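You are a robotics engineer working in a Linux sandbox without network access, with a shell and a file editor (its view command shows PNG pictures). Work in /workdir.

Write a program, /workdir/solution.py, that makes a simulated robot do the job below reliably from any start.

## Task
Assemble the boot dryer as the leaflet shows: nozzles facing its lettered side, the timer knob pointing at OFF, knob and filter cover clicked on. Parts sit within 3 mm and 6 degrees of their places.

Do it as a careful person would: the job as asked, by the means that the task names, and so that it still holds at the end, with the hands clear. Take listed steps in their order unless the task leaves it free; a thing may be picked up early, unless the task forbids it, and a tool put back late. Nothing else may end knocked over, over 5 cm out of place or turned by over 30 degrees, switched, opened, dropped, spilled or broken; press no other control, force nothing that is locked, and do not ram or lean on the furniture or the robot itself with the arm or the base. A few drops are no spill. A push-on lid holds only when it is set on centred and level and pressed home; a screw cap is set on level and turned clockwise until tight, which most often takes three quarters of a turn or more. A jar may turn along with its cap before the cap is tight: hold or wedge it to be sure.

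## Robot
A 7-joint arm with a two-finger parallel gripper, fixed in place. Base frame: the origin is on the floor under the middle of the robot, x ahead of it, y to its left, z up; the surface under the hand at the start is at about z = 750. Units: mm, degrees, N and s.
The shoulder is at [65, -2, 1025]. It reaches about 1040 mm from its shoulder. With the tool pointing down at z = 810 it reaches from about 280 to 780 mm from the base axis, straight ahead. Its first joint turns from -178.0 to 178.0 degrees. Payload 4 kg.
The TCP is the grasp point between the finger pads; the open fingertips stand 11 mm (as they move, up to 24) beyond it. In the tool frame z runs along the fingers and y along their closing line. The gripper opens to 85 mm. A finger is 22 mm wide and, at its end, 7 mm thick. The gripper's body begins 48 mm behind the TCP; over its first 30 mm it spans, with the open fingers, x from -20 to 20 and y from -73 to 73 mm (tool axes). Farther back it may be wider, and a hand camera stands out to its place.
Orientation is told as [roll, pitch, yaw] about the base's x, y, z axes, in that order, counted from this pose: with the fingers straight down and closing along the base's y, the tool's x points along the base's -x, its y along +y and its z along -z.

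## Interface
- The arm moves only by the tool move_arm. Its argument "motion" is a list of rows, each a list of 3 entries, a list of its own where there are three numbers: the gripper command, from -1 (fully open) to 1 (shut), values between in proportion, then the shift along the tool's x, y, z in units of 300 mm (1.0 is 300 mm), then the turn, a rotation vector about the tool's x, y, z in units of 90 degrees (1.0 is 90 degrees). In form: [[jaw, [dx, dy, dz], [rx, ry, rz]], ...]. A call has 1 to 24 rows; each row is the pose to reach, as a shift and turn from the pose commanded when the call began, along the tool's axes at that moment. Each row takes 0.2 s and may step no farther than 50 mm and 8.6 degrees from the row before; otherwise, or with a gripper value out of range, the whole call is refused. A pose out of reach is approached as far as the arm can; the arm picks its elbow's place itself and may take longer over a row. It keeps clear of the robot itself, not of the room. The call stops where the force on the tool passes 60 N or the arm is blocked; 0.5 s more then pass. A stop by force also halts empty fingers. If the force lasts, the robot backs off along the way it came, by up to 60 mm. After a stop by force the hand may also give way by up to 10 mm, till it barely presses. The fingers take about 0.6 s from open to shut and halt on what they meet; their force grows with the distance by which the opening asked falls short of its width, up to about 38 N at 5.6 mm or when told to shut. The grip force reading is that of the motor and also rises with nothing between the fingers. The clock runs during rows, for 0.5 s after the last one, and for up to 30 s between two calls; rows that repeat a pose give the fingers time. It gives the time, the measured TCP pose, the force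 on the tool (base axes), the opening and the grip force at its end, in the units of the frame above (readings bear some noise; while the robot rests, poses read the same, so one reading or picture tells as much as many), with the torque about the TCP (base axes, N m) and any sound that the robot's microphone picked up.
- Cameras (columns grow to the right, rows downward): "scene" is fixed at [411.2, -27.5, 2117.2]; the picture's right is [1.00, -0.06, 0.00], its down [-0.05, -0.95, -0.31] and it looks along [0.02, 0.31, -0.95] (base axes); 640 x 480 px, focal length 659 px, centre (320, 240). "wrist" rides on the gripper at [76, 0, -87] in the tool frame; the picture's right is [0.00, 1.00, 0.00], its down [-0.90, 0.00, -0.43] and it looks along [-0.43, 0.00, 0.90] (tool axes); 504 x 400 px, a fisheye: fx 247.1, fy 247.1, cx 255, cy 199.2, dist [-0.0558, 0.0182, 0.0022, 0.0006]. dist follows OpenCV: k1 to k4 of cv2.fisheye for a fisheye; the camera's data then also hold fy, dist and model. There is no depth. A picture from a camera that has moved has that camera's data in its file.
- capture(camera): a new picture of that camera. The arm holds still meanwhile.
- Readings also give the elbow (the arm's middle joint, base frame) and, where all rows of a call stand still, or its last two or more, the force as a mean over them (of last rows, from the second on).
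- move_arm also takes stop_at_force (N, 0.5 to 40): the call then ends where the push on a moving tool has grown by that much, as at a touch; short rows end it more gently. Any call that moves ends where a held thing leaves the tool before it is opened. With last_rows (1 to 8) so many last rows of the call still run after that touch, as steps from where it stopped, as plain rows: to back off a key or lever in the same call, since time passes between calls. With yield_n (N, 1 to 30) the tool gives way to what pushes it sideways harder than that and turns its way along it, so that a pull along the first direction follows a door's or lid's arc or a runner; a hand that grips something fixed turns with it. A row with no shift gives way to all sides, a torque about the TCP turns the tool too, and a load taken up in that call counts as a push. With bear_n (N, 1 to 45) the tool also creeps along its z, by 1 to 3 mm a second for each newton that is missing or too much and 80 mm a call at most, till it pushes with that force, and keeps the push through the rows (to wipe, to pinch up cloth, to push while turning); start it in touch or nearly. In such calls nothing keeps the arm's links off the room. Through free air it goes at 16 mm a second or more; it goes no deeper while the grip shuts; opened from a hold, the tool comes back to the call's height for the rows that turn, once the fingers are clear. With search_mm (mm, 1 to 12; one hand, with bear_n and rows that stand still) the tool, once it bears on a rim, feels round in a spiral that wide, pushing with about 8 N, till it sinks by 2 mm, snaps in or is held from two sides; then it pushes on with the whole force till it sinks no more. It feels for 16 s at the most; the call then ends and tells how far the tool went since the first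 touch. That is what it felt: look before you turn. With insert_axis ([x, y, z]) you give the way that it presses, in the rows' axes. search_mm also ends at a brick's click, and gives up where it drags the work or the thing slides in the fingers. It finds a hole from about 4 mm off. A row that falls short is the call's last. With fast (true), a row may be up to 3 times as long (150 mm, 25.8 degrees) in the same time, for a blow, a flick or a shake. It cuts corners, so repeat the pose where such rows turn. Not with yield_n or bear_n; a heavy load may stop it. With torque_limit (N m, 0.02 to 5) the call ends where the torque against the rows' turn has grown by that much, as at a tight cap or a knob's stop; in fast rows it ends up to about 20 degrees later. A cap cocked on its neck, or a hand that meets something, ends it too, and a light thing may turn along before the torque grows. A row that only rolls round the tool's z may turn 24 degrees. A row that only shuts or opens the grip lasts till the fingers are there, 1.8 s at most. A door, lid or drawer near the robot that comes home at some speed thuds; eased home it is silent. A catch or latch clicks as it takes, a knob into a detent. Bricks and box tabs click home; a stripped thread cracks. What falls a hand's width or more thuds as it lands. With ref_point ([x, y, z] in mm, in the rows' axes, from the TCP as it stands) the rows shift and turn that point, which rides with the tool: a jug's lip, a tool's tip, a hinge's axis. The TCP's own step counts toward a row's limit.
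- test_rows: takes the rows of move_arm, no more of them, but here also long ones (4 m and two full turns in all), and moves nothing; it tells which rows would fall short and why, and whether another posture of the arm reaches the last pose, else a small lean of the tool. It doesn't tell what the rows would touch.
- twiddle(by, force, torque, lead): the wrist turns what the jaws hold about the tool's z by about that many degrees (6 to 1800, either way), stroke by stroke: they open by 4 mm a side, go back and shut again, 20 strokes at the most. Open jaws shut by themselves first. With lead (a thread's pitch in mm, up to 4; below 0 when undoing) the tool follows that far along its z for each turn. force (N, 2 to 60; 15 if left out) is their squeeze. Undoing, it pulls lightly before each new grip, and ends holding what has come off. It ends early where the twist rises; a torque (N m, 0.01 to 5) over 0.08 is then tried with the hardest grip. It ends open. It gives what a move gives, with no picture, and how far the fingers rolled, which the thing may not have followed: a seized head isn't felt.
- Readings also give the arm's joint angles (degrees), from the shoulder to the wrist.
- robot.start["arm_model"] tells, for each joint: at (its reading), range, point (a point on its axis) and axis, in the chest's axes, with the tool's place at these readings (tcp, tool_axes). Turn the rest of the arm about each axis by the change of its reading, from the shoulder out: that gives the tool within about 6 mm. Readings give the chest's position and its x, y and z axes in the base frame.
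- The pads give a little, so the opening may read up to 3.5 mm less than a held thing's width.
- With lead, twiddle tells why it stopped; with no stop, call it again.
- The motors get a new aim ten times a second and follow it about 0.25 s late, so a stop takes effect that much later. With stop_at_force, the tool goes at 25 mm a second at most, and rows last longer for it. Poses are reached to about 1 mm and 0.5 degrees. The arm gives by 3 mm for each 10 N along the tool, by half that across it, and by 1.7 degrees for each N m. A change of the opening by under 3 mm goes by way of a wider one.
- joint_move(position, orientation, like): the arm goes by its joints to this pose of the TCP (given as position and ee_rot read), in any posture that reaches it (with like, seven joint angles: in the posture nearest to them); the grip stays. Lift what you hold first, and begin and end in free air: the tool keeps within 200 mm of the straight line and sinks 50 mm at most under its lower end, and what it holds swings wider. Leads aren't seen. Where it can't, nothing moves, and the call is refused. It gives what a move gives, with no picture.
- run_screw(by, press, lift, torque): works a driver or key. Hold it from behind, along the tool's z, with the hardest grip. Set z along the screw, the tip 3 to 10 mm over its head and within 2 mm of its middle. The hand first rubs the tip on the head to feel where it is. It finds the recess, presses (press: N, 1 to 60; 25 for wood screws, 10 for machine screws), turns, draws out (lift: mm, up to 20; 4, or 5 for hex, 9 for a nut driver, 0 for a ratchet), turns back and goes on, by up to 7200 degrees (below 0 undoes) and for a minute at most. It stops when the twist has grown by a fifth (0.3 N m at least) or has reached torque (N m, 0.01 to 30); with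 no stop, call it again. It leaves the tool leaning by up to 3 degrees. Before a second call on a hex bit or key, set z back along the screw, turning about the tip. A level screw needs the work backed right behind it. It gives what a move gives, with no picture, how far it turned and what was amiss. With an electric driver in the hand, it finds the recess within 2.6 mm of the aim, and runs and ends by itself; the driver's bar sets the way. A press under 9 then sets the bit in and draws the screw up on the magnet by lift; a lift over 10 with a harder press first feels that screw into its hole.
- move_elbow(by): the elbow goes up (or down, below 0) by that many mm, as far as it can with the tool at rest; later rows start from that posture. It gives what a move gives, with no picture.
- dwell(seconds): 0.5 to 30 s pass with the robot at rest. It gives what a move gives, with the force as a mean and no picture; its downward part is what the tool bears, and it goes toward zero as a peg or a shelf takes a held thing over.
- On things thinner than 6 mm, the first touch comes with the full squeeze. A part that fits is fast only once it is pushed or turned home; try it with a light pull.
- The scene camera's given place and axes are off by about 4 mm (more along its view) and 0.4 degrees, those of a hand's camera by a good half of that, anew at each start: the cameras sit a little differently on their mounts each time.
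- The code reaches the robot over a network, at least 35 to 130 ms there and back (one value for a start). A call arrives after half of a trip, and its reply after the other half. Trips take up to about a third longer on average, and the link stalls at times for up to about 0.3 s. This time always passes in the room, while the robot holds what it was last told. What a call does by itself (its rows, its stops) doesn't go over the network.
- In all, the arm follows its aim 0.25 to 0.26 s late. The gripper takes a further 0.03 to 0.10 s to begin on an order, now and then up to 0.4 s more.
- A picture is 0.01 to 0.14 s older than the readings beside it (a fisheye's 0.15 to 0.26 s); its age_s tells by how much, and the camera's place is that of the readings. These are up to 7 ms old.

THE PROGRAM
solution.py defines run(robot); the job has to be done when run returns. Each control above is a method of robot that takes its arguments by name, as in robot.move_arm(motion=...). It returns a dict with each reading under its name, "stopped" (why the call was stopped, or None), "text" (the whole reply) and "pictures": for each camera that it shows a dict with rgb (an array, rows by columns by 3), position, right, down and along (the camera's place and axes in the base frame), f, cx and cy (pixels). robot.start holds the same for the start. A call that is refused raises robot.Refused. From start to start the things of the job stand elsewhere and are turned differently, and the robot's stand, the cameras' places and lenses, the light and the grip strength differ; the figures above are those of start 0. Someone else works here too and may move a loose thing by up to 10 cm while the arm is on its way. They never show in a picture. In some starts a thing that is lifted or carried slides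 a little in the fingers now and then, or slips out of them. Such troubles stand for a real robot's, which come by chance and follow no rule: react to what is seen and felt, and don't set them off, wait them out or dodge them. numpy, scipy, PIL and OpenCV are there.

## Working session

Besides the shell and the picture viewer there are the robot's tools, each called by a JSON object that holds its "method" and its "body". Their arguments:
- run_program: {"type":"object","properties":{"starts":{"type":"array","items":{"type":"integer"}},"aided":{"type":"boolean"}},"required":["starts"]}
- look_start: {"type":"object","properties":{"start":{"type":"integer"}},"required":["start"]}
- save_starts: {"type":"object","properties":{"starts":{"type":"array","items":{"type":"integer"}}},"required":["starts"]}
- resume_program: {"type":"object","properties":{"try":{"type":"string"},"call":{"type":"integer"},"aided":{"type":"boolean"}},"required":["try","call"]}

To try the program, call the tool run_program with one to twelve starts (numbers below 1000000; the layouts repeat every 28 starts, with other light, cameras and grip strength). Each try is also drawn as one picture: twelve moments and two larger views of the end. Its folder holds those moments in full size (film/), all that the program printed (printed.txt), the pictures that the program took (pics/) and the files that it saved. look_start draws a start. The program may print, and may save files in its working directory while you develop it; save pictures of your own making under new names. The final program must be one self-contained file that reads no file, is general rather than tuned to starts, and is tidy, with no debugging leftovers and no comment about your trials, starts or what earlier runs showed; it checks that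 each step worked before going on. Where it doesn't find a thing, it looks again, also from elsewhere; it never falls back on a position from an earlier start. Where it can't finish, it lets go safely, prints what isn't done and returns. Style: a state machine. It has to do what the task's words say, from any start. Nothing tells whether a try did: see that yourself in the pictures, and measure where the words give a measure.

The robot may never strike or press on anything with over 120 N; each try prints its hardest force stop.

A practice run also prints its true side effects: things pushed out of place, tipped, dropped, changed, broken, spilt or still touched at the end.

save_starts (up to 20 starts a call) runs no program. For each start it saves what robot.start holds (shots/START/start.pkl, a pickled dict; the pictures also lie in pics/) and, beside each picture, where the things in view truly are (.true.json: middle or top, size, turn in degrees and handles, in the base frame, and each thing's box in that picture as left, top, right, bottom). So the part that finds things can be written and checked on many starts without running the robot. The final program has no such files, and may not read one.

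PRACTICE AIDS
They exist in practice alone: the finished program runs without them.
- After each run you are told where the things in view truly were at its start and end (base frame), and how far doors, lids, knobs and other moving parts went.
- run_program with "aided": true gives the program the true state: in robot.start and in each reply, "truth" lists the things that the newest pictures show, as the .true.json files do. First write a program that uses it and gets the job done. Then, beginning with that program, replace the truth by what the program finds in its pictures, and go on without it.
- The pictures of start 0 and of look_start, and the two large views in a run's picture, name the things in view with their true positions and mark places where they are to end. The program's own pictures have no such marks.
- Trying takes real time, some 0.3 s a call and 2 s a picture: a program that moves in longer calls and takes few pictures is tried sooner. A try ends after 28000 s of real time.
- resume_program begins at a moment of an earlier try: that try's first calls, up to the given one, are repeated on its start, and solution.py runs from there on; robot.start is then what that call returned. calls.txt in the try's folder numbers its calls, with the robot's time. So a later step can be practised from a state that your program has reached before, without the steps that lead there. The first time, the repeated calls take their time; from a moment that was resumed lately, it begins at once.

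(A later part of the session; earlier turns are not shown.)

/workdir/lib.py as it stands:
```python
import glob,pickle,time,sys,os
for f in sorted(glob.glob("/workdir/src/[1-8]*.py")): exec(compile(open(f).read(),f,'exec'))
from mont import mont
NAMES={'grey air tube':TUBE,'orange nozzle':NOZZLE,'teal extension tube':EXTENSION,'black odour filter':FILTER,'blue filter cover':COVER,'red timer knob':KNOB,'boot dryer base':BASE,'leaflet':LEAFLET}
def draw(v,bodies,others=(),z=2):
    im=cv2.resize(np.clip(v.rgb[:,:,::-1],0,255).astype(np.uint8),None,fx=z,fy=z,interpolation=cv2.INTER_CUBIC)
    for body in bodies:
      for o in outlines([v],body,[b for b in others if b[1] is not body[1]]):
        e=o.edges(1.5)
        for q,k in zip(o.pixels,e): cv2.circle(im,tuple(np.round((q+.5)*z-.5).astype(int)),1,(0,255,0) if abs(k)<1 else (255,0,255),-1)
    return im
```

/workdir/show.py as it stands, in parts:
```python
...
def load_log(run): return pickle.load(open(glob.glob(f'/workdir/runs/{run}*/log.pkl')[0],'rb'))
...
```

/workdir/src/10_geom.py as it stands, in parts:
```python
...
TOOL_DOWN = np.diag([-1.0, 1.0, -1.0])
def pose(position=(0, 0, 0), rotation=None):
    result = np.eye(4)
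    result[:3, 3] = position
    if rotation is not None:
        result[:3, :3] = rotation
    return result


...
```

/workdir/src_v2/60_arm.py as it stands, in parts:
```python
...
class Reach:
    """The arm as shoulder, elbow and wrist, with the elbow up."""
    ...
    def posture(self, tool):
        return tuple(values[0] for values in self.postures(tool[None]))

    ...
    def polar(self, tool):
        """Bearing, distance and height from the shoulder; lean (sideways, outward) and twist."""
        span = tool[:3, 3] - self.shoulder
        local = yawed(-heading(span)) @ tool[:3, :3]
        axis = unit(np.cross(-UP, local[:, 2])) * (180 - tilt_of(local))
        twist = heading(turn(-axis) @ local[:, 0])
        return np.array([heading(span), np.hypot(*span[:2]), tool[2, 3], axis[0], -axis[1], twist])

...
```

```bash
cd /workdir && cat src/30_kit.py src/40_vision.py
```

```text
# ----------------------------------------------------------------------------
# The kit. Every part has its origin under its axis; nozzle mouths, the knob's
# pointer and the base's lettered side all face -y.
# ----------------------------------------------------------------------------

GREY, TEAL, ORANGE = (115, 115, 115), (45, 100, 100), (215, 85, 30)
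BLACK, BLUE, RED = (40, 40, 40), (45, 75, 150), (150, 45, 45)
COLLAR, PAPER = (70, 70, 70), (235, 235, 235)
DECK_HEIGHT = 52.0
DECK_HALF = np.array([115.0, 75.0])
SOCKETS = [(-80, -43), (80, -43), (-80, 43), (80, 43)]
WELL, SHAFT = (0, 36), (0, -40)
UPRIGHT, ON_SIDE, INVERTED = np.eye(3), turn([90, 0, 0]), turn([180, 0, 0])


def spigot(colour):
    shade = tuple(value // 2 for value in colour)
    return lathe([(12.8, 17, HOLE), (12.8, 0, colour), (13.5, 0, colour), (14.8, 2, colour), (14.8, 16, shade),
                  (19, 16, colour)])


def tube_shape(height, colour):
    top = [(19, height - 0.4, colour), (15.3, height - 0.4, HOLE), (15.3, 17, HOLE), (12.8, 17, HOLE)]
    return Shape(spigot(colour) + lathe(top))


def puck_shape(radius, height, colour):
    return Shape(lathe([(0, 0, colour), (radius, 0, colour), (radius, height - 0.8, colour),
                        (radius - 0.8, height, colour), (0, height, colour)]))


def nozzle_shape():
    sections = [(0, 36.4, 0, 19, 19), (2.2, 50, 22, 19.5, 17.6), (12, 64.2, 48, 20.7, 14.4),
                (27.2, 73.9, 56, 20.8, 9.8), (35.6, 76.9, 70, 19.2, 8.2)]
    mouth = [(35.6, 76.9, 70, 17.2, 6.2), (35.6, 76.9, 70, 0, 0)]
    return Shape(lathe([(0, 17, HOLE)]) + spigot(ORANGE) + [(oval(*s), ORANGE) for s in sections]
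                 + [(oval(*s), HOLE) for s in mouth])


def base_shape():
    def collar(outer, inner, top, at):
        return lathe([(0, DECK_HEIGHT, COLLAR), (outer, DECK_HEIGHT, COLLAR), (outer, top, COLLAR),
                      (inner, top, HOLE), (inner, DECK_HEIGHT, HOLE), (0, DECK_HEIGHT, HOLE)], at)

    shaft = lathe([(0, DECK_HEIGHT, None), (3, DECK_HEIGHT, None), (3, 66, None), (0, 66, None)], SHAFT, 6)
    return Shape(block((*-DECK_HALF, 0), (*DECK_HALF, DECK_HEIGHT - 0.2)), shaft,
                 collar(25, 21, 73, WELL), *(collar(21, 15.8, 69, at) for at in SOCKETS))


def leaflet_shape():
    def level(half, y, z, depth):
        return np.array([[-half, y, z], [half, y, z], [half, y + depth, z], [-half, y + depth, z]], float), PAPER

    sheet = [level(0, -96, 0, 0), level(210, -96, 0, 2), level(210, 52, 265, 2), level(0, 52, 265, 0)]
    return Shape(sheet, block((-130, 15, 0), (130, 96, 150)))


@dataclass(frozen=True)
class Hold:
    """A point of a part that the pads can take between them."""
    height: float
    overshoot: float            # how far the fingertips go past it
    ahead: float = 0.0
    tilt: float = 0.0           # of the part's cross-section there
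    round: bool = True          # if not, the pads must be on the part's left and right


@dataclass(frozen=True, eq=False)
class Kind:
    name: str
    shape: Shape
    colour: tuple = None
    width: float = 0.0          # between the pads
    holds: tuple = ()           # the best first
    rests: tuple = (UPRIGHT, ON_SIDE, INVERTED)     # its ways to lie on a level surface
    directed: bool = False      # its turn about the vertical matters
    clicks: bool = False


# The directions in a fallen nozzle that may point up: on a side, on its back, or on its mouth.
NOZZLE_RESTS = [(1, -0.1, 0), (-1, -0.1, 0), (0.5, -0.85, -0.2), (-0.5, -0.85, -0.2), (0, -0.97, -0.25),
                (0, -0.74, -0.67), (0, 0.94, 0.33)]

FILTER = Kind("odour filter", puck_shape(20, 34, BLACK), BLACK, 40, (Hold(26, 9), Hold(26, 4), Hold(17, 5)),
              (UPRIGHT, ON_SIDE))
COVER = Kind("filter cover", puck_shape(28.5, 24, BLUE), BLUE, 57, (Hold(14, 9), Hold(17, 7), Hold(7, 7)),
             clicks=True)
KNOB = Kind("timer knob", puck_shape(15.7, 18, RED), RED, 32, (Hold(11, 7), Hold(15, 6), Hold(3, 6)),
            directed=True, clicks=True)
TUBE = Kind("air tube", tube_shape(96, GREY), GREY, 38, (Hold(76, 15), Hold(62, 9), Hold(32, 9)))
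EXTENSION = Kind("extension tube", tube_shape(66, TEAL), TEAL, 38, (Hold(47, 15), Hold(44, 8), Hold(28, 8)))
NOZZLE = Kind("nozzle", nozzle_shape(), ORANGE, 40,
              (Hold(48, 16, 2, round=False), Hold(60, 14, 10, round=False), Hold(29, 6), Hold(50, 8, 2.2, 22)),
              (UPRIGHT, *map(tipped, NOZZLE_RESTS)), directed=True)
BASE = Kind("base", base_shape())
LEAFLET = Kind("leaflet", leaflet_shape())
WELL_RIM = Shape(lathe([(25, 73, COLLAR), (21, 73, HOLE), (21, DECK_HEIGHT, HOLE)], WELL))


@dataclass(frozen=True, eq=False)
class Seat:
    kind: Kind
    at: tuple
    height: float   # of the seated part's underside
    depth: float    # how far it slides in after it meets the rim
    hover: float    # how far above its place it can be moved sideways

    @property
    def frame(self):
        return pose((*self.at, self.height))


# The leaflet's steps in their order; seats within one step may be filled in any order.
STEPS = [
    [Seat(FILTER, WELL, 52, 22, 28)],
    [Seat(COVER, WELL, 66, 8, 26)],
    [Seat(KNOB, SHAFT, 53, 13, 19)],
    [Seat(TUBE, at, 54, 16, 22) for at in SOCKETS],
    [Seat(EXTENSION, at, 134, 16, 22) for at in SOCKETS[2:]],
    [Seat(NOZZLE, at, 134, 16, 22) for at in SOCKETS[:2]],
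    [Seat(NOZZLE, at, 184, 16, 22) for at in SOCKETS[2:]],
]
SEATS = [seat for step in STEPS for seat in step]
PART_KINDS = (FILTER, COVER, KNOB, TUBE, EXTENSION, NOZZLE)


@dataclass(eq=False)
class Thing:
    kind: Kind
    frame: np.ndarray
    propped: bool = False       # it does not lie freely on the table

    @property
    def centre(self):
        return apply(self.frame, self.kind.shape.centre)

    @property
    def upright(self):
        return tilt_of(self.frame) < 10

    @property
    def ready(self):
        """Whether it may go straight to its seat; parts that are pressed on are first stood upright."""
        return self.upright or not self.kind.clicks

    @property
    def reversed(self):
        """The pose of a round part turned end over end about the middle of its barrel."""
        corners = self.kind.shape.corners
        barrel = corners[corners[:, 0] > corners[:, 0].max() - 1, 2]
        return self.frame @ pose((0, 0, barrel.min() + barrel.max()), INVERTED)

    @property
    def body(self):
        return self.kind.shape, self.frame


@lru_cache(maxsize=4)
def dryer_shape(seats):
    """The base with the parts of these seats on it."""
    return Shape(*BASE.shape.lofts, *(loft for seat in seats for loft in seat.kind.shape.moved_lofts(seat.frame)))


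def resting_pose(kind, rotation, place, floor):
    """The part so turned, with its middle over place and its lowest point on the floor."""
    origin = np.r_[place[:2], 0] - rotation @ kind.shape.centre
    origin[2] = floor - (kind.shape.corners @ rotation[2]).min()
    return pose(origin, rotation)


# ----------------------------------------------------------------------------
# The hand, as boxes in the tool frame.
# ----------------------------------------------------------------------------

FULL_OPENING = 85.0
CAMERA_IN_TOOL = pose((75.7, 0, -86.6), turn([0, -25.47, 0]) @ yawed(90))


def tip_length(opening):
    """How far the fingertips stand beyond the TCP; they swing on 57 mm links."""
    return np.sqrt(57.15 ** 2 - (opening / 2 - 5) ** 2) - 32.1


def finger_boxes(opening):
    y, tip = opening / 2, tip_length(opening)
    right = [((-11, y, tip - 7), (11, y + 7.5, tip)),
             ((-11, y, tip - 39), (11, y + 13.5, tip - 6)),
             ((-16, y - 2, tip - 52), (16, y + 31, tip - 38)),
             ((-19, max(y - 14, 0), -50), (19, min(y + 44, 75), tip - 50))]
    left = [((x0, -y1, z0), (x1, -y0, z1)) for (x0, y0, z0), (x1, y1, z1) in right]
    return right + left + [((-20, -75, -100), (20, 75, -48)), ((-32, -42, -102), (32, 42, -78))]


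HOUSING_BOXES = [((60, -14, -114), (98, 14, -80)), ((35, -10, -125), (70, 10, -98)),
                 ((35, -46, -168), (78, 46, -133)), ((-55, -18, -119), (-30, 18, -80)),
                 ((-39, -39, -135), (39, 39, -98)), ((-45, -45, -360), (45, 45, -135))]


@lru_cache(maxsize=32)
def hand_shape(opening):
    """What of the hand can hide things from the camera."""
    def level(z, inner, outer):
        return np.array([[-19, inner, z], [19, inner, z], [19, outer, z], [-19, outer, z]], float), None

    y, tip, boxes = opening / 2, tip_length(opening), finger_boxes(opening)
    link = [level(-52, 11, 11), level(-52, 11, 75), level(tip - 38, y + 1, y + 33), level(tip - 38, y + 1, y + 1)]
    other_link = [(points * (-1, -1, 1), None) for points, _ in link]
    return Shape(link, other_link, block((-15, -75, -100), (15, 75, -48)), *(block(*boxes[k]) for k in (0, 1, 4, 5)))


# ----------------------------------------------------------------------------
# Vision: the outline of a shape is matched to the edges in pictures.
# A "body" is a pair of a shape and its pose.
# ----------------------------------------------------------------------------

FISHEYE_HALF_ANGLE = np.radians(58)


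def sample(image, pixels):
    flat = pixels.reshape(-1, 2).astype(np.float32)
    grid = np.resize(flat, (len(flat) // 1024 + 1, 1024, 2)) if len(flat) else np.zeros((1, 1, 2), np.float32)
    values = cv2.remap(image, grid, None, cv2.INTER_LINEAR, borderMode=cv2.BORDER_REPLICATE)
    return values.reshape(-1, *image.shape[2:])[:len(flat)].reshape(pixels.shape[:-1] + image.shape[2:])


def ramp(values, zero, one):
    return np.clip((values - zero) / (one - zero), 0, 1)


def chroma(rgb):
    rgb = np.asarray(rgb, np.float32)
    level = rgb.mean(-1, keepdims=True)
    return (rgb - level) / (level + 12)


def likeness(rgb, colour):
    """From 0 to 1, how well each pixel could be a lit or shaded patch of that colour."""
    seen, wanted = chroma(rgb), chroma(colour)
    strength, full = np.linalg.norm(seen, axis=-1), np.linalg.norm(wanted)
    if full > 0.1:
        return ramp(unit(seen) @ unit(wanted), 0.85, 0.94) * ramp(strength / full, 0.2, 0.4)
    level = rgb.mean(-1)
    return ramp(strength, 0.3, 0.2) * ramp(level, colour[0] + 70, colour[0] + 40) * ramp(level / colour[0], 0, 0.2)


class View:
    """A picture. lens holds the camera's correction: shift, turn, and focal length in per cent."""

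    def __init__(self, picture, lens, opening=None):
        rgb = np.asarray(picture["rgb"], np.float32)
        height, width = rgb.shape[:2]
        typical = np.percentile(rgb[:height * 3 // 5, width // 5:-width // 5].reshape(-1, 3), 60, axis=0)
        cast = np.clip(typical / typical.mean(), 0.87, 1.15)
        self.rgb = rgb * np.float32(150 / np.clip(typical.mean(), 100, 220) / cast)
        axes = Rotation.from_matrix(np.c_[picture["right"], picture["down"], picture["along"]]).as_matrix()
        self.given = pose(picture["position"], axes)
        self.focal = np.array([picture["f"], picture.get("fy", picture["f"])])
        self.middle = np.array([picture["cx"], picture["cy"]])
        self.size = np.array([width, height])
        self.dist = picture["dist"] if picture.get("model") == "fisheye" else None
        self.lens = lens
        self.tool = self.given @ inverse(CAMERA_IN_TOOL)
        self.blockers = [] if opening is None else [(hand_shape(round(np.clip(opening, 0, 85))), self.tool)]
        self.light_backdrop = True
        self._blurred, self._like = {}, {}

    def of_held_part(self):
        """The same picture in the tool frame, where anything may lie behind an outline."""
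        view = copy.copy(self)
        view.given, view.tool, view.light_backdrop = CAMERA_IN_TOOL, np.eye(4), False
        view.blockers = [(shape, view.tool) for shape, _ in self.blockers]
        return view

    def frame(self, lens=None):
        lens = self.lens if lens is None else lens
        return self.given @ pose(lens[:3], turn(lens[3:6]))

    @property
    def eye(self):
        return self.frame()[:3, 3]

    def project(self, points, lens=None):
        lens = self.lens if lens is None else lens
        local = apply(inverse(self.frame(lens)), points)
        if self.dist is None:
            scale = 1 / np.maximum(local[..., 2], 1.0)
        else:
            off_axis = np.hypot(local[..., 0], local[..., 1]) + 1e-9
            angle = np.arctan2(off_axis, local[..., 2])
            scale = angle * np.polyval([*self.dist[::-1], 1], angle ** 2) / off_axis
        return self.middle + self.focal * (1 + lens[6] / 100) * local[..., :2] * scale[..., None]

    def mm_per_pixel(self, point):
        return np.linalg.norm(point - self.eye) / self.focal[0]

    def in_picture(self, pixels):
        inside = np.all((pixels > 3) & (pixels < self.size - 4), -1)
        if self.dist is not None:
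            inside &= np.linalg.norm(pixels - self.middle, axis=-1) < self.focal[0] * FISHEYE_HALF_ANGLE
        return inside

    def sees(self, points, bodies=()):
        seen = self.in_picture(self.project(points))
        for shape, frame in (*self.blockers, *bodies):
            back = inverse(frame)
            seen[seen] = ~shape.hides(apply(back, self.eye), apply(back, points[seen]))
        return seen

    def blurred(self, sigma):
        """The picture and its gradients along columns and rows, blurred by about sigma pixels."""
        sigma = 0.7 * 1.4 ** max(0, round(np.log(sigma / 0.7) / np.log(1.4)))
        if sigma not in self._blurred:
            image = cv2.GaussianBlur(self.rgb, (0, 0), sigma)
            slopes = [cv2.Sobel(image, -1, dx, 1 - dx, scale=(sigma + 0.6) / 8) for dx in (1, 0)]
            self._blurred[sigma] = image, *slopes
        return self._blurred[sigma]

    @cached_property
    def light(self):
        """The picture in proportion to the light, where the lens's blur does not displace edges."""
        return cv2.GaussianBlur(self.rgb ** 2, (0, 0), 0.7)

    def like(self, colour):
        if colour not in self._like:
            self._like[colour] = likeness(self.blurred(0.7)[0], colour).astype(np.float32)
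        return self._like[colour]

    def rectified(self, frame, half, cell):
        """The picture on the xy plane of frame (rows along y), and the points of that grid."""
        ticks = np.arange(-half, half + cell / 2, cell)
        points = apply(frame, np.dstack([*np.meshgrid(ticks, ticks), np.zeros((len(ticks),) * 2)]))
        return sample(self.blurred(0.7)[0], self.project(points)), points


class Outline:
    """The visible edge points of a body in one view."""

    def __init__(self, view, body, others, spacing):
        shape, frame = body
        back = inverse(frame)
        eye = apply(back, view.eye)
        points, tangents, inward, colours, step, outer = shape.outline(eye, spacing)
        exposed = ~shape.hides(eye, points)
        placed = apply(frame, points)
        pixels = view.project(placed)
        along = unit(view.project(apply(frame, points + tangents / 10)) - pixels)
        normals = np.c_[along[:, 1], -along[:, 0]]
        normals *= np.sign(np.sum(normals * (view.project(apply(frame, points + inward / 10)) - pixels), 1))[:, None]
        keep = exposed & view.sees(placed, others)
        grey = step.mean(1, keepdims=True)
        self.view, self.share = view, keep.sum() / max(exposed.sum(), 1)
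        self.points, self.pixels, self.normals, self.outer = points[keep], pixels[keep], normals[keep], outer[keep]
        self.tint = unit(step - 0.7 * grey)[keep]
        self.either_way = (outer & (np.abs(step).max(1) < (60 if view.light_backdrop else 255)))[keep]
        self.fills = [(colour, self.outer & np.all(colours[keep] == colour, 1))
                      for colour in set(map(tuple, colours[keep & outer])) - {HOLE}]

    def __len__(self):
        return len(self.points)

    def filled(self, pixels, inward):
        """From 0 to 1, whether the body's colour begins at these pixels (rows of one per point)."""
        fill = np.ones(pixels.shape[:-1])
        for colour, which in self.fills:
            like, step = self.view.like(colour), self.normals[which] * inward
            fill[:, which] = sample(like, pixels[:, which] + step)
            if np.ptp(colour) and not self.view.light_backdrop:
                fill[:, which] *= 1 - 0.7 * sample(like, pixels[:, which] - 2 * step)
        return fill

    def contrast(self, slopes):
        """The strength of colour slopes (rows of one per point) as edges of the expected kind."""
        return np.where(self.either_way, np.linalg.norm(slopes, axis=-1), np.sum(slopes * self.tint, -1))

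    def agreement(self, frames, blur):
        """For each pose and point, from 0 to 1, how well the picture shows the expected edge."""
        pixels = self.view.project(apply(frames, self.points))
        gx, gy = (sample(image, pixels) for image in self.view.blurred(blur)[1:])
        nx, ny = self.normals.T[..., None]
        across, along = np.maximum(self.contrast(gx * nx + gy * ny), 0), self.contrast(gx * ny - gy * nx)
        fill = self.filled(pixels, 1.3 + blur)
        return across ** 2 / (across ** 2 + along ** 2 + 30) * fill * self.view.in_picture(pixels)

    def edges(self, reach):
        """The offset along each normal to the fitting edge, NaN where there is none."""
        ticks = np.arange(-reach - 0.5, reach + 0.51, 0.25)
        profile = sample(self.view.light, self.pixels[:, None] + self.normals[:, None] * ticks[:, None])
        profile = profile / (2 * np.sqrt(profile.mean((1, 2), keepdims=True)) + 10)
        slope = self.contrast(np.swapaxes(profile[:, 4:] - profile[:, :-4], 0, 1)).T
        ticks, before, here, after = ticks[3:-3], slope[:, :-2], slope[:, 1:-1], slope[:, 2:]
        peaks = (here >= before) & (here > after) & (here > 4) & (self.outer[:, None] | (np.abs(ticks) <= 2))
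        peaks &= self.filled(self.pixels + self.normals * ticks[:, None, None], 1.5).T > 0.25
        merit = np.where(peaks, np.sqrt(np.abs(here)) * np.exp(-1.4 * (ticks / reach) ** 2), 0)
        best = np.arange(len(merit)), merit.argmax(1)
        bend = np.minimum(before[best] - 2 * here[best] + after[best], -1e-6)
        offsets = ticks[best[1]] + 0.125 * (before[best] - after[best]) / bend
        return np.where(merit[best] > 0, offsets, np.nan)


def outlines(views, body, others=(), pixels_apart=2.0):
    """The body's outlines in the views that show a fair part of it."""
    shape, frame = body
    found = []
    for view in views:
        spacing = max(pixels_apart * view.mm_per_pixel(apply(frame, shape.centre)), shape.radius / 40)
        outline = Outline(view, body, others, spacing)
        if len(outline) >= 10 and outline.share > 0.15:
            found.append(outline)
    return found


def best_of(views, body, frames, step, others=()):
    """Of poses near the body's own and about step mm apart, the best match and its score."""
    scores, weight = np.zeros(len(frames)), 1e-9
    for outline in outlines(views, body, others, 3.0):
        blur = 0.5 * step / outline.view.mm_per_pixel(apply(body[1], body[0].centre))
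        scores += outline.agreement(frames, blur).mean(1) * outline.share
        weight += outline.share
    best = scores.argmax()
    return frames[best], scores[best] / weight


def slid_about(frame, about, xs, ys, zs):
    """The pose shifted over a grid along the axes of about."""
    offsets = np.array(list(itertools.product(xs, ys, zs))) @ about[:3, :3].T
    frames = np.tile(frame, (len(offsets), 1, 1))
    frames[:, :3, 3] += offsets
    return frames


def span(half, step):
    return np.arange(-(half // step), half // step + 1) * step


def fit(views, body, about, slack, others=(), reaches=(3.0, 2.0, 1.5), lens_slack=None):
    """Refine a pose. slack is how far it may shift and turn along the axes of about.
    With lens_slack the correction of the views' camera is refined along with it."""
    shape, start = body
    lens = views[0].lens
    slack = np.r_[slack, np.zeros(7) if lens_slack is None else lens_slack]
    free = np.flatnonzero(slack)
    guess = np.r_[np.zeros(6), lens]
    for reach in reaches:
        matches = []
        for outline in outlines(views, (shape, nudged(start, guess, about)), others):
            offsets = outline.edges(reach)
            hit = ~np.isnan(offsets)
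            targets = outline.pixels[hit] + outline.normals[hit] * offsets[hit, None]
            matches.append((outline.view, outline.points[hit], outline.normals[hit], targets))
        count = sum(len(match[1]) for match in matches)
        if count < 10:
            break

        def misses(values):
            frame, trial = nudged(start, values, about), None if lens_slack is None else values[6:]
            return np.concatenate([np.sum(normals * (view.project(apply(frame, points), trial) - targets), 1)
                                   for view, points, normals, targets in matches])

        for _ in range(3):
            miss = misses(guess)
            slopes = np.array([misses(guess + 0.01 * np.eye(13)[k]) - miss for k in free]).T / 0.01
            weights = min(1, 40 * len(matches) / count) / 0.3 ** 2 / (1 + (4 * miss / reach) ** 2)
            normal = slopes.T @ (slopes * weights[:, None]) + np.diag(slack[free] ** -2.0)
            guess[free] -= np.linalg.solve(normal, slopes.T @ (miss * weights) + guess[free] / slack[free] ** 2)
        if lens_slack is not None:
            lens[:] = guess[6:]
    return nudged(start, guess, about)


def quality(views, body, others=()):
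    """From 0 to 1, how much of the outline the views confirm; and how many whole views that makes."""
    score, weight = 0.0, 1e-9
    for outline in outlines(views, body, others):
        sharp = np.abs(np.nan_to_num(outline.edges(2.0), nan=9)) < 1.0
        score += outline.share * np.mean(sharp * outline.agreement(body[1][None], 0.7)[0])
        weight += outline.share
    return score / weight, weight
```

```bash
cd /workdir && cat ed.py && cat det2.sh && cat show.py && cat t31.py && cat t28.py && grep -n -i -E "SHOVE|joint|blocked" runs/021_start38/details.txt | cut -c1-220 | head -30
```

```text
def sub(p,old,new):
    p=p if '/' in p else [f for f in __import__('glob').glob('/workdir/src/*.py') if f.split('/')[-1].startswith(p)][0]
    s=open(p).read(); assert s.count(old)==1,(p,old[:80],s.count(old)); open(p,'w').write(s.replace(old,new))
def between(p,a,b,new):
    p=p if '/' in p else [f for f in __import__('glob').glob('/workdir/src/*.py') if f.split('/')[-1].startswith(p)][0]
    s=open(p).read(); assert s.count(a)==1,(p,a,s.count(a)); i=s.index(a); j=s.index(b,i+1) if b else len(s); open(p,'w').write(s[:i]+new+s[j:])
#!/bin/bash
# det2.sh run 'starts' lines [skip]
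for s in $2; do echo "== $s"; grep -v -E "^   plan .* tilt 0 -> \(|touch.* \[.* -?[0-3]\.[0-9 ]?\]$|survey ->|review ->|is assembled|^   lens .*True parts 13|(lower|press)  s[0-9]+ .*(snap|touch)|b8 .*sank|carry .*Fz|move_elbow|-> (CHOOSE|APPROACH) [0-9]{1,2}s|set down on the way|give_up ->|^Not done" runs/$1_start$s/details.txt | sed 's/out of reach, approached as far as the arm can/OOR/; s/Setback: /! /; s/^ *//; s/yaw - //' | cut -c1-130 | uniq | tail -n +${4:-1} | head -${3:-25}; done
from lib import *
def load_log(run): return pickle.load(open(glob.glob(f'/workdir/runs/{run}*/log.pkl')[0],'rb'))
def view_of(L,i):
    c=L[i][3]; return View(L[i][2]['pictures']['wrist'],c['lens'].copy(),c['width'])
def scene_at(L,i):
    c=L[i][3]; sc=Scene(c['base'],c['leaflet'],[Thing(PART_KINDS[k],f) for k,f in c['loose']],[SEATS[k] for k in c['filled']]); return sc
if __name__=='__main__':
    L=load_log(sys.argv[1]); ims=[]; raw='raw' in sys.argv; crop='crop' in sys.argv
    for i in [int(a) for a in sys.argv[2:] if a.isdigit()]:
        while L[i][0]!='capture': i-=1
        v=view_of(L,i); c=L[i][3]; sc=scene_at(L,i); B=[]
        if c['base'] is not None and not raw:
            m=c['move']; B=[b for b in sc.bodies() if not(c['holding'] and np.array_equal(b[1],m['frame']))]
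            if c['holding']: B.append((PART_KINDS[m['kind']].shape,v.tool@m['grip']))
        im=draw(v,B,B); im=im[150:760,260:760] if crop else cv2.resize(im,None,fx=.6,fy=.6,interpolation=cv2.INTER_AREA)
        cv2.putText(im,f"{i} {c['state']}",(5,20),0,.7,(0,255,255),2); ims.append(im)
    mont(ims,'/workdir/v/a.png',min(len(ims),4 if crop else 3),.9 if crop else 1)
from show import *
np.set_printoptions(suppress=True,linewidth=200,precision=1)
L=load_log('021_start31'); ims=[]
for hi in (316,329,381):
    I=[i for i in range(hi) if L[i][0]=='capture'][-4:]; V=[view_of(L,i) for i in I]; sc=scene_at(L,I[0]); sc.loose=[p for p in sc.loose if tilt_of(p.frame)<5]; p=np.array([45,502,777.])
    t0=time.time(); F=sorted(find_fallen(V,NOZZLE,p,60,Relief(sc,sc.points()),sc.bodies()),key=lambda f:-f[0])
    print(hi,[(round(float(s),2),round(tilt_of(q.frame)),q.frame[2,:3].round(2).tolist(),q.propped) for s,q in F[:4]])
    for v in V:
        im=draw(v,[F[0][1].body] if F else [],sc.bodies(),3); u=((v.project(p)+.5)*3).astype(int); h=135
        im=cv2.copyMakeBorder(im,h,h,h,h,0); u=np.clip(u,0,v.size*3); ims.append(im[u[1]:u[1]+2*h,u[0]:u[0]+2*h].copy())
mont(ims,'/workdir/v/a.png',4,1)
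from t27 import *
for n in sys.argv[1:]:
    R,sc,p,seat=setup(n); b=inverse(sc.base)
    for S in (sc,replace(sc,loose=[p])):
        t0=time.time(); M=sorted([m for m in Planner(R,S,p).shoves() if m.cost<np.inf],key=lambda m:m.cost)
        print(n,len(S.loose),[((b[:3,:3]@m.shift).round()[:2].tolist(),round(float(m.cost),1),round(180-tilt_of(m.start))) for m in M[:3]],'%.0fs'%(time.time()-t0),flush=True)
39:   plan SHOVE extension tube [ 86. -63.   0.] cost 5.8 lean 37 #287
40:    choose -> SHOVE 39s cpu #287
41:      #289 shove move_elbow Fz0 out of reach, approached as far as the arm can: row 1 
43:      #298 search  Fz-1 out of reach, approached as far as the arm can: row 10 (row 10: joint 7 at its end (1 is at the shoulder) 
44:      #299 search  Fz-1 out of reach, approached as far as the arm can: row 2 (row 2: joint 7 at its end (1 is at the shoulder) 
45:      #300 search  Fz-0 out of reach, approached as far as the arm can: row 2 (row 2: joint 7 at its end (1 is at the shoulder) 
46:      #301 search  Fz0 out of reach, approached as far as the arm can: row 2 (row 2: joint 7 at its end (1 is at the shoulder) 
47:      #302 search  Fz0 out of reach, approached as far as the arm can: row 2 (row 2: joint 7 at its end (1 is at the shoulder) 
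48:      #303 search  Fz1 out of reach, approached as far as the arm can: row 2 (row 2: joint 7 at its end (1 is at the shoulder) 
49:      #304 search  Fz0 out of reach, approached as far as the arm can: row 2 (row 2: joint 7 at its end (1 is at the shoulder) 
50:      #305 search  Fz-0 out of reach, approached as far as the arm can: row 2 (row 2: joint 7 at its end (1 is at the shoulder) 
51:      #306 search  Fz-0 out of reach, approached as far as the arm can: row 2 (row 2: joint 7 at its end (1 is at the shoulder) 
52:      #307 search  Fz-0 out of reach, approached as far as the arm can: row 2 (row 2: joint 7 at its end (1 is at the shoulder) 
53:      #308 search  Fz-1 out of reach, approached as far as the arm can: row 2 (row 2: joint 7 at its end (1 is at the shoulder) 
54:      #309 search  Fz-1 out of reach, approached as far as the arm can: row 2 (row 2: joint 7 at its end (1 is at the shoulder) 
55:      #310 search  Fz0 out of reach, approached as far as the arm can: row 2 (row 2: joint 7 at its end (1 is at the shoulder) 
56:      #311 search  Fz0 out of reach, approached as far as the arm can: row 2 (row 2: joint 7 at its end (1 is at the shoulder) 
57:      #312 search  Fz-0 out of reach, approached as far as the arm can: row 2 (row 2: joint 7 at its end (1 is at the shoulder) 
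58:      #313 search  Fz0 out of reach, approached as far as the arm can: row 2 (row 2: joint 7 at its end (1 is at the shoulder) 
59:      #314 search  Fz-0 out of reach, approached as far as the arm can: row 2 (row 2: joint 7 at its end (1 is at the shoulder) 
60:      #315 search  Fz0 out of reach, approached as far as the arm can: row 2 (row 2: joint 7 at its end (1 is at the shoulder) 
61:      #316 search  Fz0 out of reach, approached as far as the arm can: row 2 (row 2: joint 7 at its end (1 is at the shoulder) 
62:      #317 search  Fz0 out of reach, approached as far as the arm can: row 2 (row 2: joint 7 at its end (1 is at the shoulder) 
63:      #318 search  Fz-0 out of reach, approached as far as the arm can: row 2 (row 2: joint 7 at its end (1 is at the shoulder) 
64:      #319 search  Fz-1 out of reach, approached as far as the arm can: row 2 (row 2: joint 7 at its end (1 is at the shoulder) 
65:      #320 search  Fz-0 out of reach, approached as far as the arm can: row 2 (row 2: joint 7 at its end (1 is at the shoulder) 
66:      #321 search  Fz-1 out of reach, approached as far as the arm can: row 2 (row 2: joint 7 at its end (1 is at the shoulder) 
67:      #322 search  Fz-0 out of reach, approached as far as the arm can: row 2 (row 2: joint 7 at its end (1 is at the shoulder) 
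68:      #323 search  Fz0 out of reach, approached as far as the arm can: row 2 (row 2: joint 7 at its end (1 is at the shoulder) 
69:      #324 search  Fz0 out of reach, approached as far as the arm can: row 2 (row 2: joint 7 at its end (1 is at the shoulder) 
```

```bash
cd /workdir && cat > t32.py <<'E'
from show import *
np.set_printoptions(suppress=True,linewidth=200,precision=1)
L=load_log('021_start38'); R=Reach(L[0][2]); print(R.ranges.T)
for i in list(range(285,302))+list(range(325,345,2)):
    n,kw,r,c=L[i]
    if n=='capture': print(i,'capture'); continue
    T=pose(r['position'],Rotation.from_euler('xyz',r['ee_rot'],degrees=True).as_matrix()@TOOL_DOWN)
    print(i,n,c['state'],np.array(r['joint angles']),R.posture(T)[1],R.polar(T))
E
OMP_NUM_THREADS=1 timeout 200 python t32.py; ls -la runs/021_start38/log.pkl runs/021_start31/log.pkl; cat runs/021_start28/printed.txt | head; ls runs/021_start28 runs/021_start37
```

```text
[[-172. -123. -172.    5. -100.   10. -167.]
 [ 172.  123.  172.  142.  100.  114.  167.]]
285 move_arm search [ 46.1  34.7  18.3  84.3 -31.9  60.1 -70.2] [ 35.1  34.2   0.   83.8 -20.   56.3 -79.3] [ 44.2 558.6 930.7  15.3   9.6 -98.7]
286 capture
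287 move_arm shove [ 15.6  34.  -26.3  99.1 -20.1  38.5  69.4] [ 33.2  30.9   0.   99.8 -40.4  45.   86. ] [ 48.7 530.7 911.4  23.6  18.   42.4]
288 move_arm shove [ -4.8  45.  -58.3 105.8   7.5  29.1 144.5] [  31.7   30.2    0.   107.2  -54.7   44.7 -161.9] [ 51.9 512.7 909.7  29.2  22.7 136.8]
289 move_elbow shove [  4.3  37.2 -40.7 106.1 -21.5  30.9 170.3] [  31.7   30.2    0.   107.2  -54.7   44.7 -161.9] [ 51.9 512.8 909.9  29.2  22.7 136.8]
290 joint_move shove [  32.    30.3    0.7  107.2  -55.1   45.1 -161. ] [  31.7   30.3    0.   107.1  -54.8   44.8 -161.5] [ 52.  513.2 909.6  29.3  22.7 137.1]
291 move_arm shove [  30.9   33.4   -0.9  109.2  -59.1   41.4 -155.7] [  31.7   33.3    0.   109.2  -59.5   41.8 -155.5] [ 52.  511.9 880.1  29.1  23.  136.6]
292 capture
293 move_arm shove [  35.2   48.2   -8.3  105.4  -72.8   28.  -144.9] [  40.9   47.6    0.   105.5  -77.8   33.3 -142.5] [ 58.  562.5 780.7  26.5  25.8 130.5]
294 move_arm shove [  29.    49.5   -2.4   99.9  -64.1   37.8 -147. ] [  30.7   49.3    0.    99.9  -65.9   39.1 -146.2] [ 49.1 563.3 781.7  30.2  21.4 139.3]
295 move_arm shove [  27.5   50.5   -1.1   97.6  -61.9   40.9 -147.5] [  28.3   50.4    0.    97.6  -62.8   41.4 -147.1] [ 47.1 564.5 780.2  31.5  19.9 141.8]
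296 move_arm shove [  27.7   50.3   -1.4   98.1  -62.4   40.4 -147.3] [  28.7   50.2    0.    98.1  -63.4   41.1 -146.8] [ 47.6 563.6 780.2  31.3  20.1 141.3]
297 move_arm shove [  25.6   44.1    1.5   99.3  -57.8   46.3 -150.7] [  24.8   44.1    0.    99.2  -56.7   45.5 -151.5] [ 44.6 545.1 828.5  32.3  18.5 144.3]
298 move_arm search [  77.4   65.2   95.5   94.1  -84.    97.7 -175.5] [ 34.9  31.6   0.   92.4 -21.3  45.3 146.5] [ 43.2 552.9 915.8  13.1  14.5 124.6]
299 move_arm search [  77.    69.4  100.7   94.3  -87.8  103.3 -175.1] [ 34.8  31.5   0.   92.6 -21.4  45.1 146.6] [ 43.2 552.3 915.9  13.1  14.6 124.5]
300 move_arm search [  76.9   69.4  100.6   94.3  -87.8  103.3 -175.1] [ 34.8  31.5   0.   92.5 -21.5  45.3 146.8] [ 43.2 552.4 915.9  13.2  14.5 124.6]
301 move_arm search [  76.9   69.4  100.6   94.3  -87.8  103.3 -175.1] [ 34.8  31.5   0.   92.6 -21.5  45.2 146.8] [ 43.2 552.2 915.8  13.2  14.5 124.6]
325 move_arm search [  79.3   70.3  104.2   98.5  -86.3  103.6 -175. ] [ 35.6  28.6   0.   96.8 -18.4  42.5 141.9] [ 42.7 532.6 917.8  10.7  14.8 122.4]
327 move_arm search [  79.3   70.3  104.2   98.5  -86.3  103.6 -175. ] [ 35.6  28.6   0.   96.8 -18.4  42.5 141.9] [ 42.7 532.6 917.8  10.7  14.8 122.4]
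329 move_arm search [  79.3   70.3  104.2   98.5  -86.3  103.6 -175. ] [ 35.6  28.6   0.   96.8 -18.4  42.5 141.9] [ 42.7 532.6 917.8  10.7  14.8 122.4]
331 move_arm search [ 117.8   77.7  154.1  121.3  -44.3  117.6 -175.4] [ 82.9  -5.4   0.  120.5  16.6  62.5  67.1] [  66.3  274.5 1011.6  -13.1    7.4   91.1]
333 move_arm search [ 117.4   77.3  154.3  122.2  -44.2  117.4 -175.3] [ 82.   -6.1   0.  121.3  16.2  61.5  67. ] [  65.9  273.1 1010.2  -12.5    8.    90.5]
335 move_arm search [ 115.    79.5  152.2  123.8  -46.9  116.9 -175.8] [ 79.3  -3.6   0.  122.8  16.9  57.3  66.9] [ 63.7 282.3 991.9 -12.5   8.1  91.2]
337 move_arm search [ 114.2   80.1  152.4  124.3  -47.4  117.3 -175.4] [ 78.9  -3.4   0.  123.4  17.1  56.3  66.6] [ 63.4 283.6 988.5 -12.4   8.4  91.1]
339 move_arm search [ 113.6   81.5  151.4  125.3  -49.3  117.4 -175.5] [ 78.   -1.9   0.  124.3  17.5  53.4  66.6] [ 63.1 289.7 977.7 -12.1   8.8  91.5]
341 move_arm search [ 113.1   81.8  151.1  125.7  -49.6  117.3 -175.5] [ 77.4  -1.6   0.  124.7  17.6  52.8  66.5] [ 62.5 290.1 974.8 -12.1   8.8  91.6]
343 move_arm search [ 113.7   83.1  150.8  126.6  -50.8  117.6 -175.4] [ 78.4  -0.7   0.  125.7  18.3  50.5  65.8] [ 63.6 293.4 966.5 -12.1   9.2  91.7]
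-rw-r--r-- 1 agent agent 152405676 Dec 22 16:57 runs/021_start31/log.pkl
-rw-r--r-- 1 agent agent  94857243 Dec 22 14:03 runs/021_start38/log.pkl
runs/021_start28:
details.txt
pics
printed.txt
solution.py

runs/021_start37:
calls.txt
details.txt
film
film.png
pics
printed.txt
solution.py
```

```bash
cd /workdir && cat src/10_geom.py && sed -n 1,60p src/20_mesh.py && cat t22.py t27.py t29.py
```

```text
import copy
import itertools
from dataclasses import dataclass, field, replace
from enum import Enum, auto
from functools import cached_property, lru_cache

import cv2
import numpy as np
from scipy.ndimage import gaussian_filter
from scipy.spatial import ConvexHull
from scipy.spatial.transform import Rotation

# ----------------------------------------------------------------------------
# Rigid motions. A pose is a 4 x 4 matrix; lengths in mm, angles in degrees.
# ----------------------------------------------------------------------------

UP = np.array([0.0, 0.0, 1.0])
TOOL_DOWN = np.diag([-1.0, 1.0, -1.0])


def pose(position=(0, 0, 0), rotation=None):
    result = np.eye(4)
    result[:3, 3] = position
    if rotation is not None:
        result[:3, :3] = rotation
    return result


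def turn(vector):
    """Rotation matrix of a rotation vector."""
    return cv2.Rodrigues(np.radians(np.asarray(vector, float)))[0]


def turn_vector(rotation):
    return Rotation.from_matrix(rotation[:3, :3]).as_rotvec(degrees=True)


def yawed(angle):
    return turn([0, 0, angle])


def inverse(frame):
    return pose(-frame[:3, :3].T @ frame[:3, 3], frame[:3, :3].T)


def apply(frame, points):
    """The points moved by a pose; with a stack of poses, one set of points for each."""
    origin = frame[:3, 3] if frame.ndim == 2 else frame[:, None, :3, 3]
    return np.asarray(points) @ np.swapaxes(frame[..., :3, :3], -1, -2) + origin


def nudged(frame, change, about):
    """frame after a shift and a turn (six numbers) along the axes of the pose about."""
    return about @ pose(change[:3], turn(change[3:6])) @ inverse(about) @ frame


def shifted(frame, offset):
    result = frame.copy()
    result[..., :3, 3] += offset
    return result


def unit(vectors):
    return vectors / (np.linalg.norm(vectors, axis=-1, keepdims=True) + 1e-12)


def wrap(angle):
    return (angle + 180.0) % 360.0 - 180.0


def heading(vector):
    return np.degrees(np.arctan2(vector[..., 1], vector[..., 0]))


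def tilt_of(frame):
    return np.degrees(np.arccos(np.clip(frame[..., 2, 2], -1, 1)))


def tipped(up):
    """The least rotation that makes a direction point up."""
    up = unit(np.asarray(up, float))
    return turn(unit(np.cross(up, UP)) * np.degrees(np.arccos(up[2])))


def flat_distance(a, b):
    return np.linalg.norm(np.asarray(a)[..., :2] - np.asarray(b)[..., :2], axis=-1)


# ----------------------------------------------------------------------------
# Shapes: surfaces lofted through rings, with a rough colour for each band.
# ----------------------------------------------------------------------------

BACKDROP = (165, 165, 165)
HOLE = (25, 25, 25)


def ring(radius, z, at=(0, 0), sides=40):
    angles = np.arange(sides) * 2 * np.pi / sides
    return np.c_[at[0] + radius * np.cos(angles), at[1] + radius * np.sin(angles), np.full(sides, z)]


def oval(ahead, z, tilt, half_width, half_depth, sides=40):
    """A cross-section of a duct that bends towards -y."""
    section = ring(1.0, 0.0, sides=sides) * (half_width, half_depth, 0)
    return apply(pose((0, -ahead, z), turn([tilt, 0, 0])), section)


def lathe(profile, at=(0, 0), sides=40):
    """A loft from rows of (radius, height, colour of the band up to the next row)."""
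    return [(ring(r, float(z), at, sides), colour) for r, z, colour in profile]


def block(low, high, colour=None):
    (x0, y0, z0), (x1, y1, z1) = low, high
    corners = np.array([[x0, y0], [x1, y0], [x1, y1], [x0, y1]], float)
    middle = np.tile(corners.mean(0), (4, 1))
    levels = ((middle, z0), (corners, z0), (corners, z1), (middle, z1))
    return [(np.c_[xy, np.full(4, z)], colour) for xy, z in levels]


class Shape:
    """A mesh of quads. Bands without a colour hide things but give no edges."""

    def __init__(self, *lofts):
        self.lofts = lofts
        quads, colours, edges = [], [], []
        for loft in lofts:
            first, sides = len(quads), len(loft[0][0])
            for band, ((low, colour), (high, _)) in enumerate(zip(loft, loft[1:])):
                for k in range(sides):
                    n, here = (k + 1) % sides, len(quads)
                    quads.append([low[k], low[n], high[n], high[k]])
                    colours.append(colour or (np.nan,) * 3)
                    edges.append((low[n], high[n], here, first + band * sides + n))
                    if band:
                        edges.append((low[k], low[n], here - sides, here))
        self.quads, self.colours = np.array(quads), np.array(colours, float)
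        self.normals = unit(np.cross(self.quads[:, 2] - self.quads[:, 0], self.quads[:, 3] - self.quads[:, 1]))
        self.middles = self.quads.mean(1)
        self.ends = np.array([edge[:2] for edge in edges])
        self.faces = np.array([edge[2:] for edge in edges])
        self.corners = np.unique(self.quads.reshape(-1, 3), axis=0)
        self.centre = (self.corners.min(0) + self.corners.max(0)) / 2
        self.radius = np.linalg.norm(self.corners - self.centre, axis=1).max()

    def moved_lofts(self, frame):
        return [[(apply(frame, points), colour) for points, colour in loft] for loft in self.lofts]

# python t22.py colours [cases] : find_fallen on the saved search views; saves the best true match for the planner test
from dsl import *
for n in names():
    if len(sys.argv)>2 and not any(n.endswith('_'+a) for a in sys.argv[2:]): continue
    d=case(n); sc=d['scene']; k=d['kind']; b=inverse(sc.base)
    T=[t for t in d['lost'] if NAMES[t['name']] is k and t['centre'][2]>700]
    if not T or T[0]['name'].split()[0] not in sys.argv[1]: continue
    V=d['views'][:4]; mid=np.r_[apply(pose(d['at']),(0,0,0))[:2],sc.floor]; rel=Relief(sc,np.vstack([apply(f,s.cloud) for s,f in sc.bodies()]))
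    t0=time.time(); F=find_fallen(V,k,mid,260,rel,sc.bodies())+[rated(V,Thing(k,sc.place_of(s),True),sc.bodies()) for s in SEATS if s.kind is k and s not in sc.filled and k is TUBE]; F.sort(key=lambda f:-f[0]); dt=time.time()-t0
    cen=lambda p:apply(p.frame,(0,-9.5,41.5)) if k is NOZZLE else p.centre
    near=lambda p:min(T,key=lambda t:np.linalg.norm(cen(p)-t['centre']))
    def ok(p):
        t=near(p); e=abs(tilt_of(p.frame)-t['tilt']); e=min(e,abs(180-tilt_of(p.frame)-t['tilt'])) if k in(FILTER,COVER,KNOB) else e
        return np.linalg.norm(cen(p)-t['centre'])<5 and e<8
    G=[f for f in F if ok(f[1])]; B=[f for f in F if np.linalg.norm(cen(f[1])-near(f[1])['centre'])>20]; W=[f for f in F if not ok(f[1]) and np.linalg.norm(cen(f[1])-near(f[1])['centre'])<=20]
    t=near(G[0][1]) if G else T[0]
    if G: pickle.dump((G[0][1].frame,G[0][1].propped),open(f'tmp/{n}.pose','wb'))
    print(n[4:],t['name'][:4],apply(b,t['centre']).round().astype(int),t['tilt'],'| ok %.2f e%.1f/%.0f %s'%(G[0][0],np.linalg.norm(cen(G[0][1])-t['centre']),tilt_of(G[0][1].frame),'P'*G[0][1].propped) if G else '| MISS','| near %.2f/%.0f'%(W[0][0],tilt_of(W[0][1].frame)) if W else '','| false %.2f'%B[0][0] if B else '',apply(b,B[0][1].centre).round().astype(int) if B and B[0][0]>.3 else '','%.0fs'%dt,flush=True)
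from dsl import *
def setup(n):
    n='020_'+n; d=case(n); sc=d['scene']; k=d['kind']; R=Reach(d['start']); f,pr=pickle.load(open(f'tmp/{n}.pose','rb')); p=Thing(k,f,pr)
    if k is FILTER and tilt_of(f)>90: p.frame=p.reversed
    sc.borders=ConvexHull(np.vstack([*(apply(f,sh.corners) for sh,f in sc.bodies()[:2]),*(p.centre for p in sc.loose)])[:,:2]).equations
    sc.loose.append(p); return R,sc,p,[s for s in SEATS if s.kind is k and s not in sc.filled][0]
if __name__=='__main__':
  ims=[]
  for n in sys.argv[1:]:
    R,sc,p,seat=setup(n); P=Planner(R,sc,p); pk,_=P.picking(p.frame); on=P.costs_onward(seat) if P.spots else np.array([np.inf])
    print(n,p.kind.name,'picks',np.isfinite(pk).sum(),pk.min().round(1),'reachable',np.isfinite(P.strain(p.frame@grasps_of(p.kind).tools)).sum(),'spots',len(P.spots),'onward',np.isfinite(on).sum(),on.min().round(1))
    im=cv2.cvtColor(np.uint8(np.clip(np.where(P.all.heights>0,P.all.heights*.7+60,0),0,255)),cv2.COLOR_GRAY2BGR); im[P.all.cells(apply(p.frame,p.kind.shape.cloud))]=(0,0,255)
    for s in P.spots: cv2.circle(im,tuple(int(v) for v in P.all.cells(s)[::-1]),4,(0,255,0),-1)
    cv2.line(im,(400,400),tuple(int(v) for v in P.all.cells(R.shoulder)[::-1]),(255,100,0),1)
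    im=im[220:580,220:580][::-1].copy(); cv2.putText(im,n,(5,20),0,.6,(0,255,255),2); ims.append(im)
  mont(ims,'/workdir/v/a.png',3,1)
from dsl import *
for n in '11_051 11_090 13_046 3_047 4_050 6_048 9_046 12_047 12_104 13_092 14_355 17_284'.split():
    d=case('020_'+n); sc=d['scene']; print(n,[np.round(quality(V,(WELL_RIM,sc.base)),2).tolist() for V in (d['views'][:4],d['views'][4:8]) if V])
for run in sorted(glob.glob('runs/020*')):
    L=load_log(run[5:]+'/../'+run[5:]) if 0 else pickle.load(open(run+'/log.pkl','rb')); I=[i for i,e in enumerate(L) if e[0]=='capture' and e[3]['state']=='survey']; j=next(i for i,e in enumerate(L) if i>I[-1] and e[0]=='capture'); c=L[j][3]
    V=[View(L[i][2]['pictures']['wrist'],c['lens'].copy(),L[i][3]['width']) for i in I[:7]]
    class R: start=L[0][2]; Refused=Exception
    job=Assembly(R); job.scene=Scene(c['base'],c['leaflet']); t0=time.time(); job.take_stock(V); sc=job.scene
    k=next((i for i,e in enumerate(L) if e[0]=='capture' and e[3]['state']=='inspect' and e[3]['move']['kind']==0 and e[3]['move']['seat']==0),None)
    print(run[5:],len(sc.loose),'hints',len(job.hints),'refuted',[apply(inverse(sc.base),p).round()[:2].tolist() for p in sc.refuted],'min',{k_.name[:4]:round(min([rated(sorted(V,key=lambda v:np.linalg.norm(v.eye-p.centre))[:5],p,sc.bodies(p))[0] for p in sc.loose if p.kind is k_]+[9]),2) for k_ in (TUBE,EXTENSION,NOZZLE)},k and np.round(quality([view_of(L,k)],(WELL_RIM,L[k][3]['base'])),2).tolist(),'%.0fs'%(time.time()-t0),flush=True)
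```

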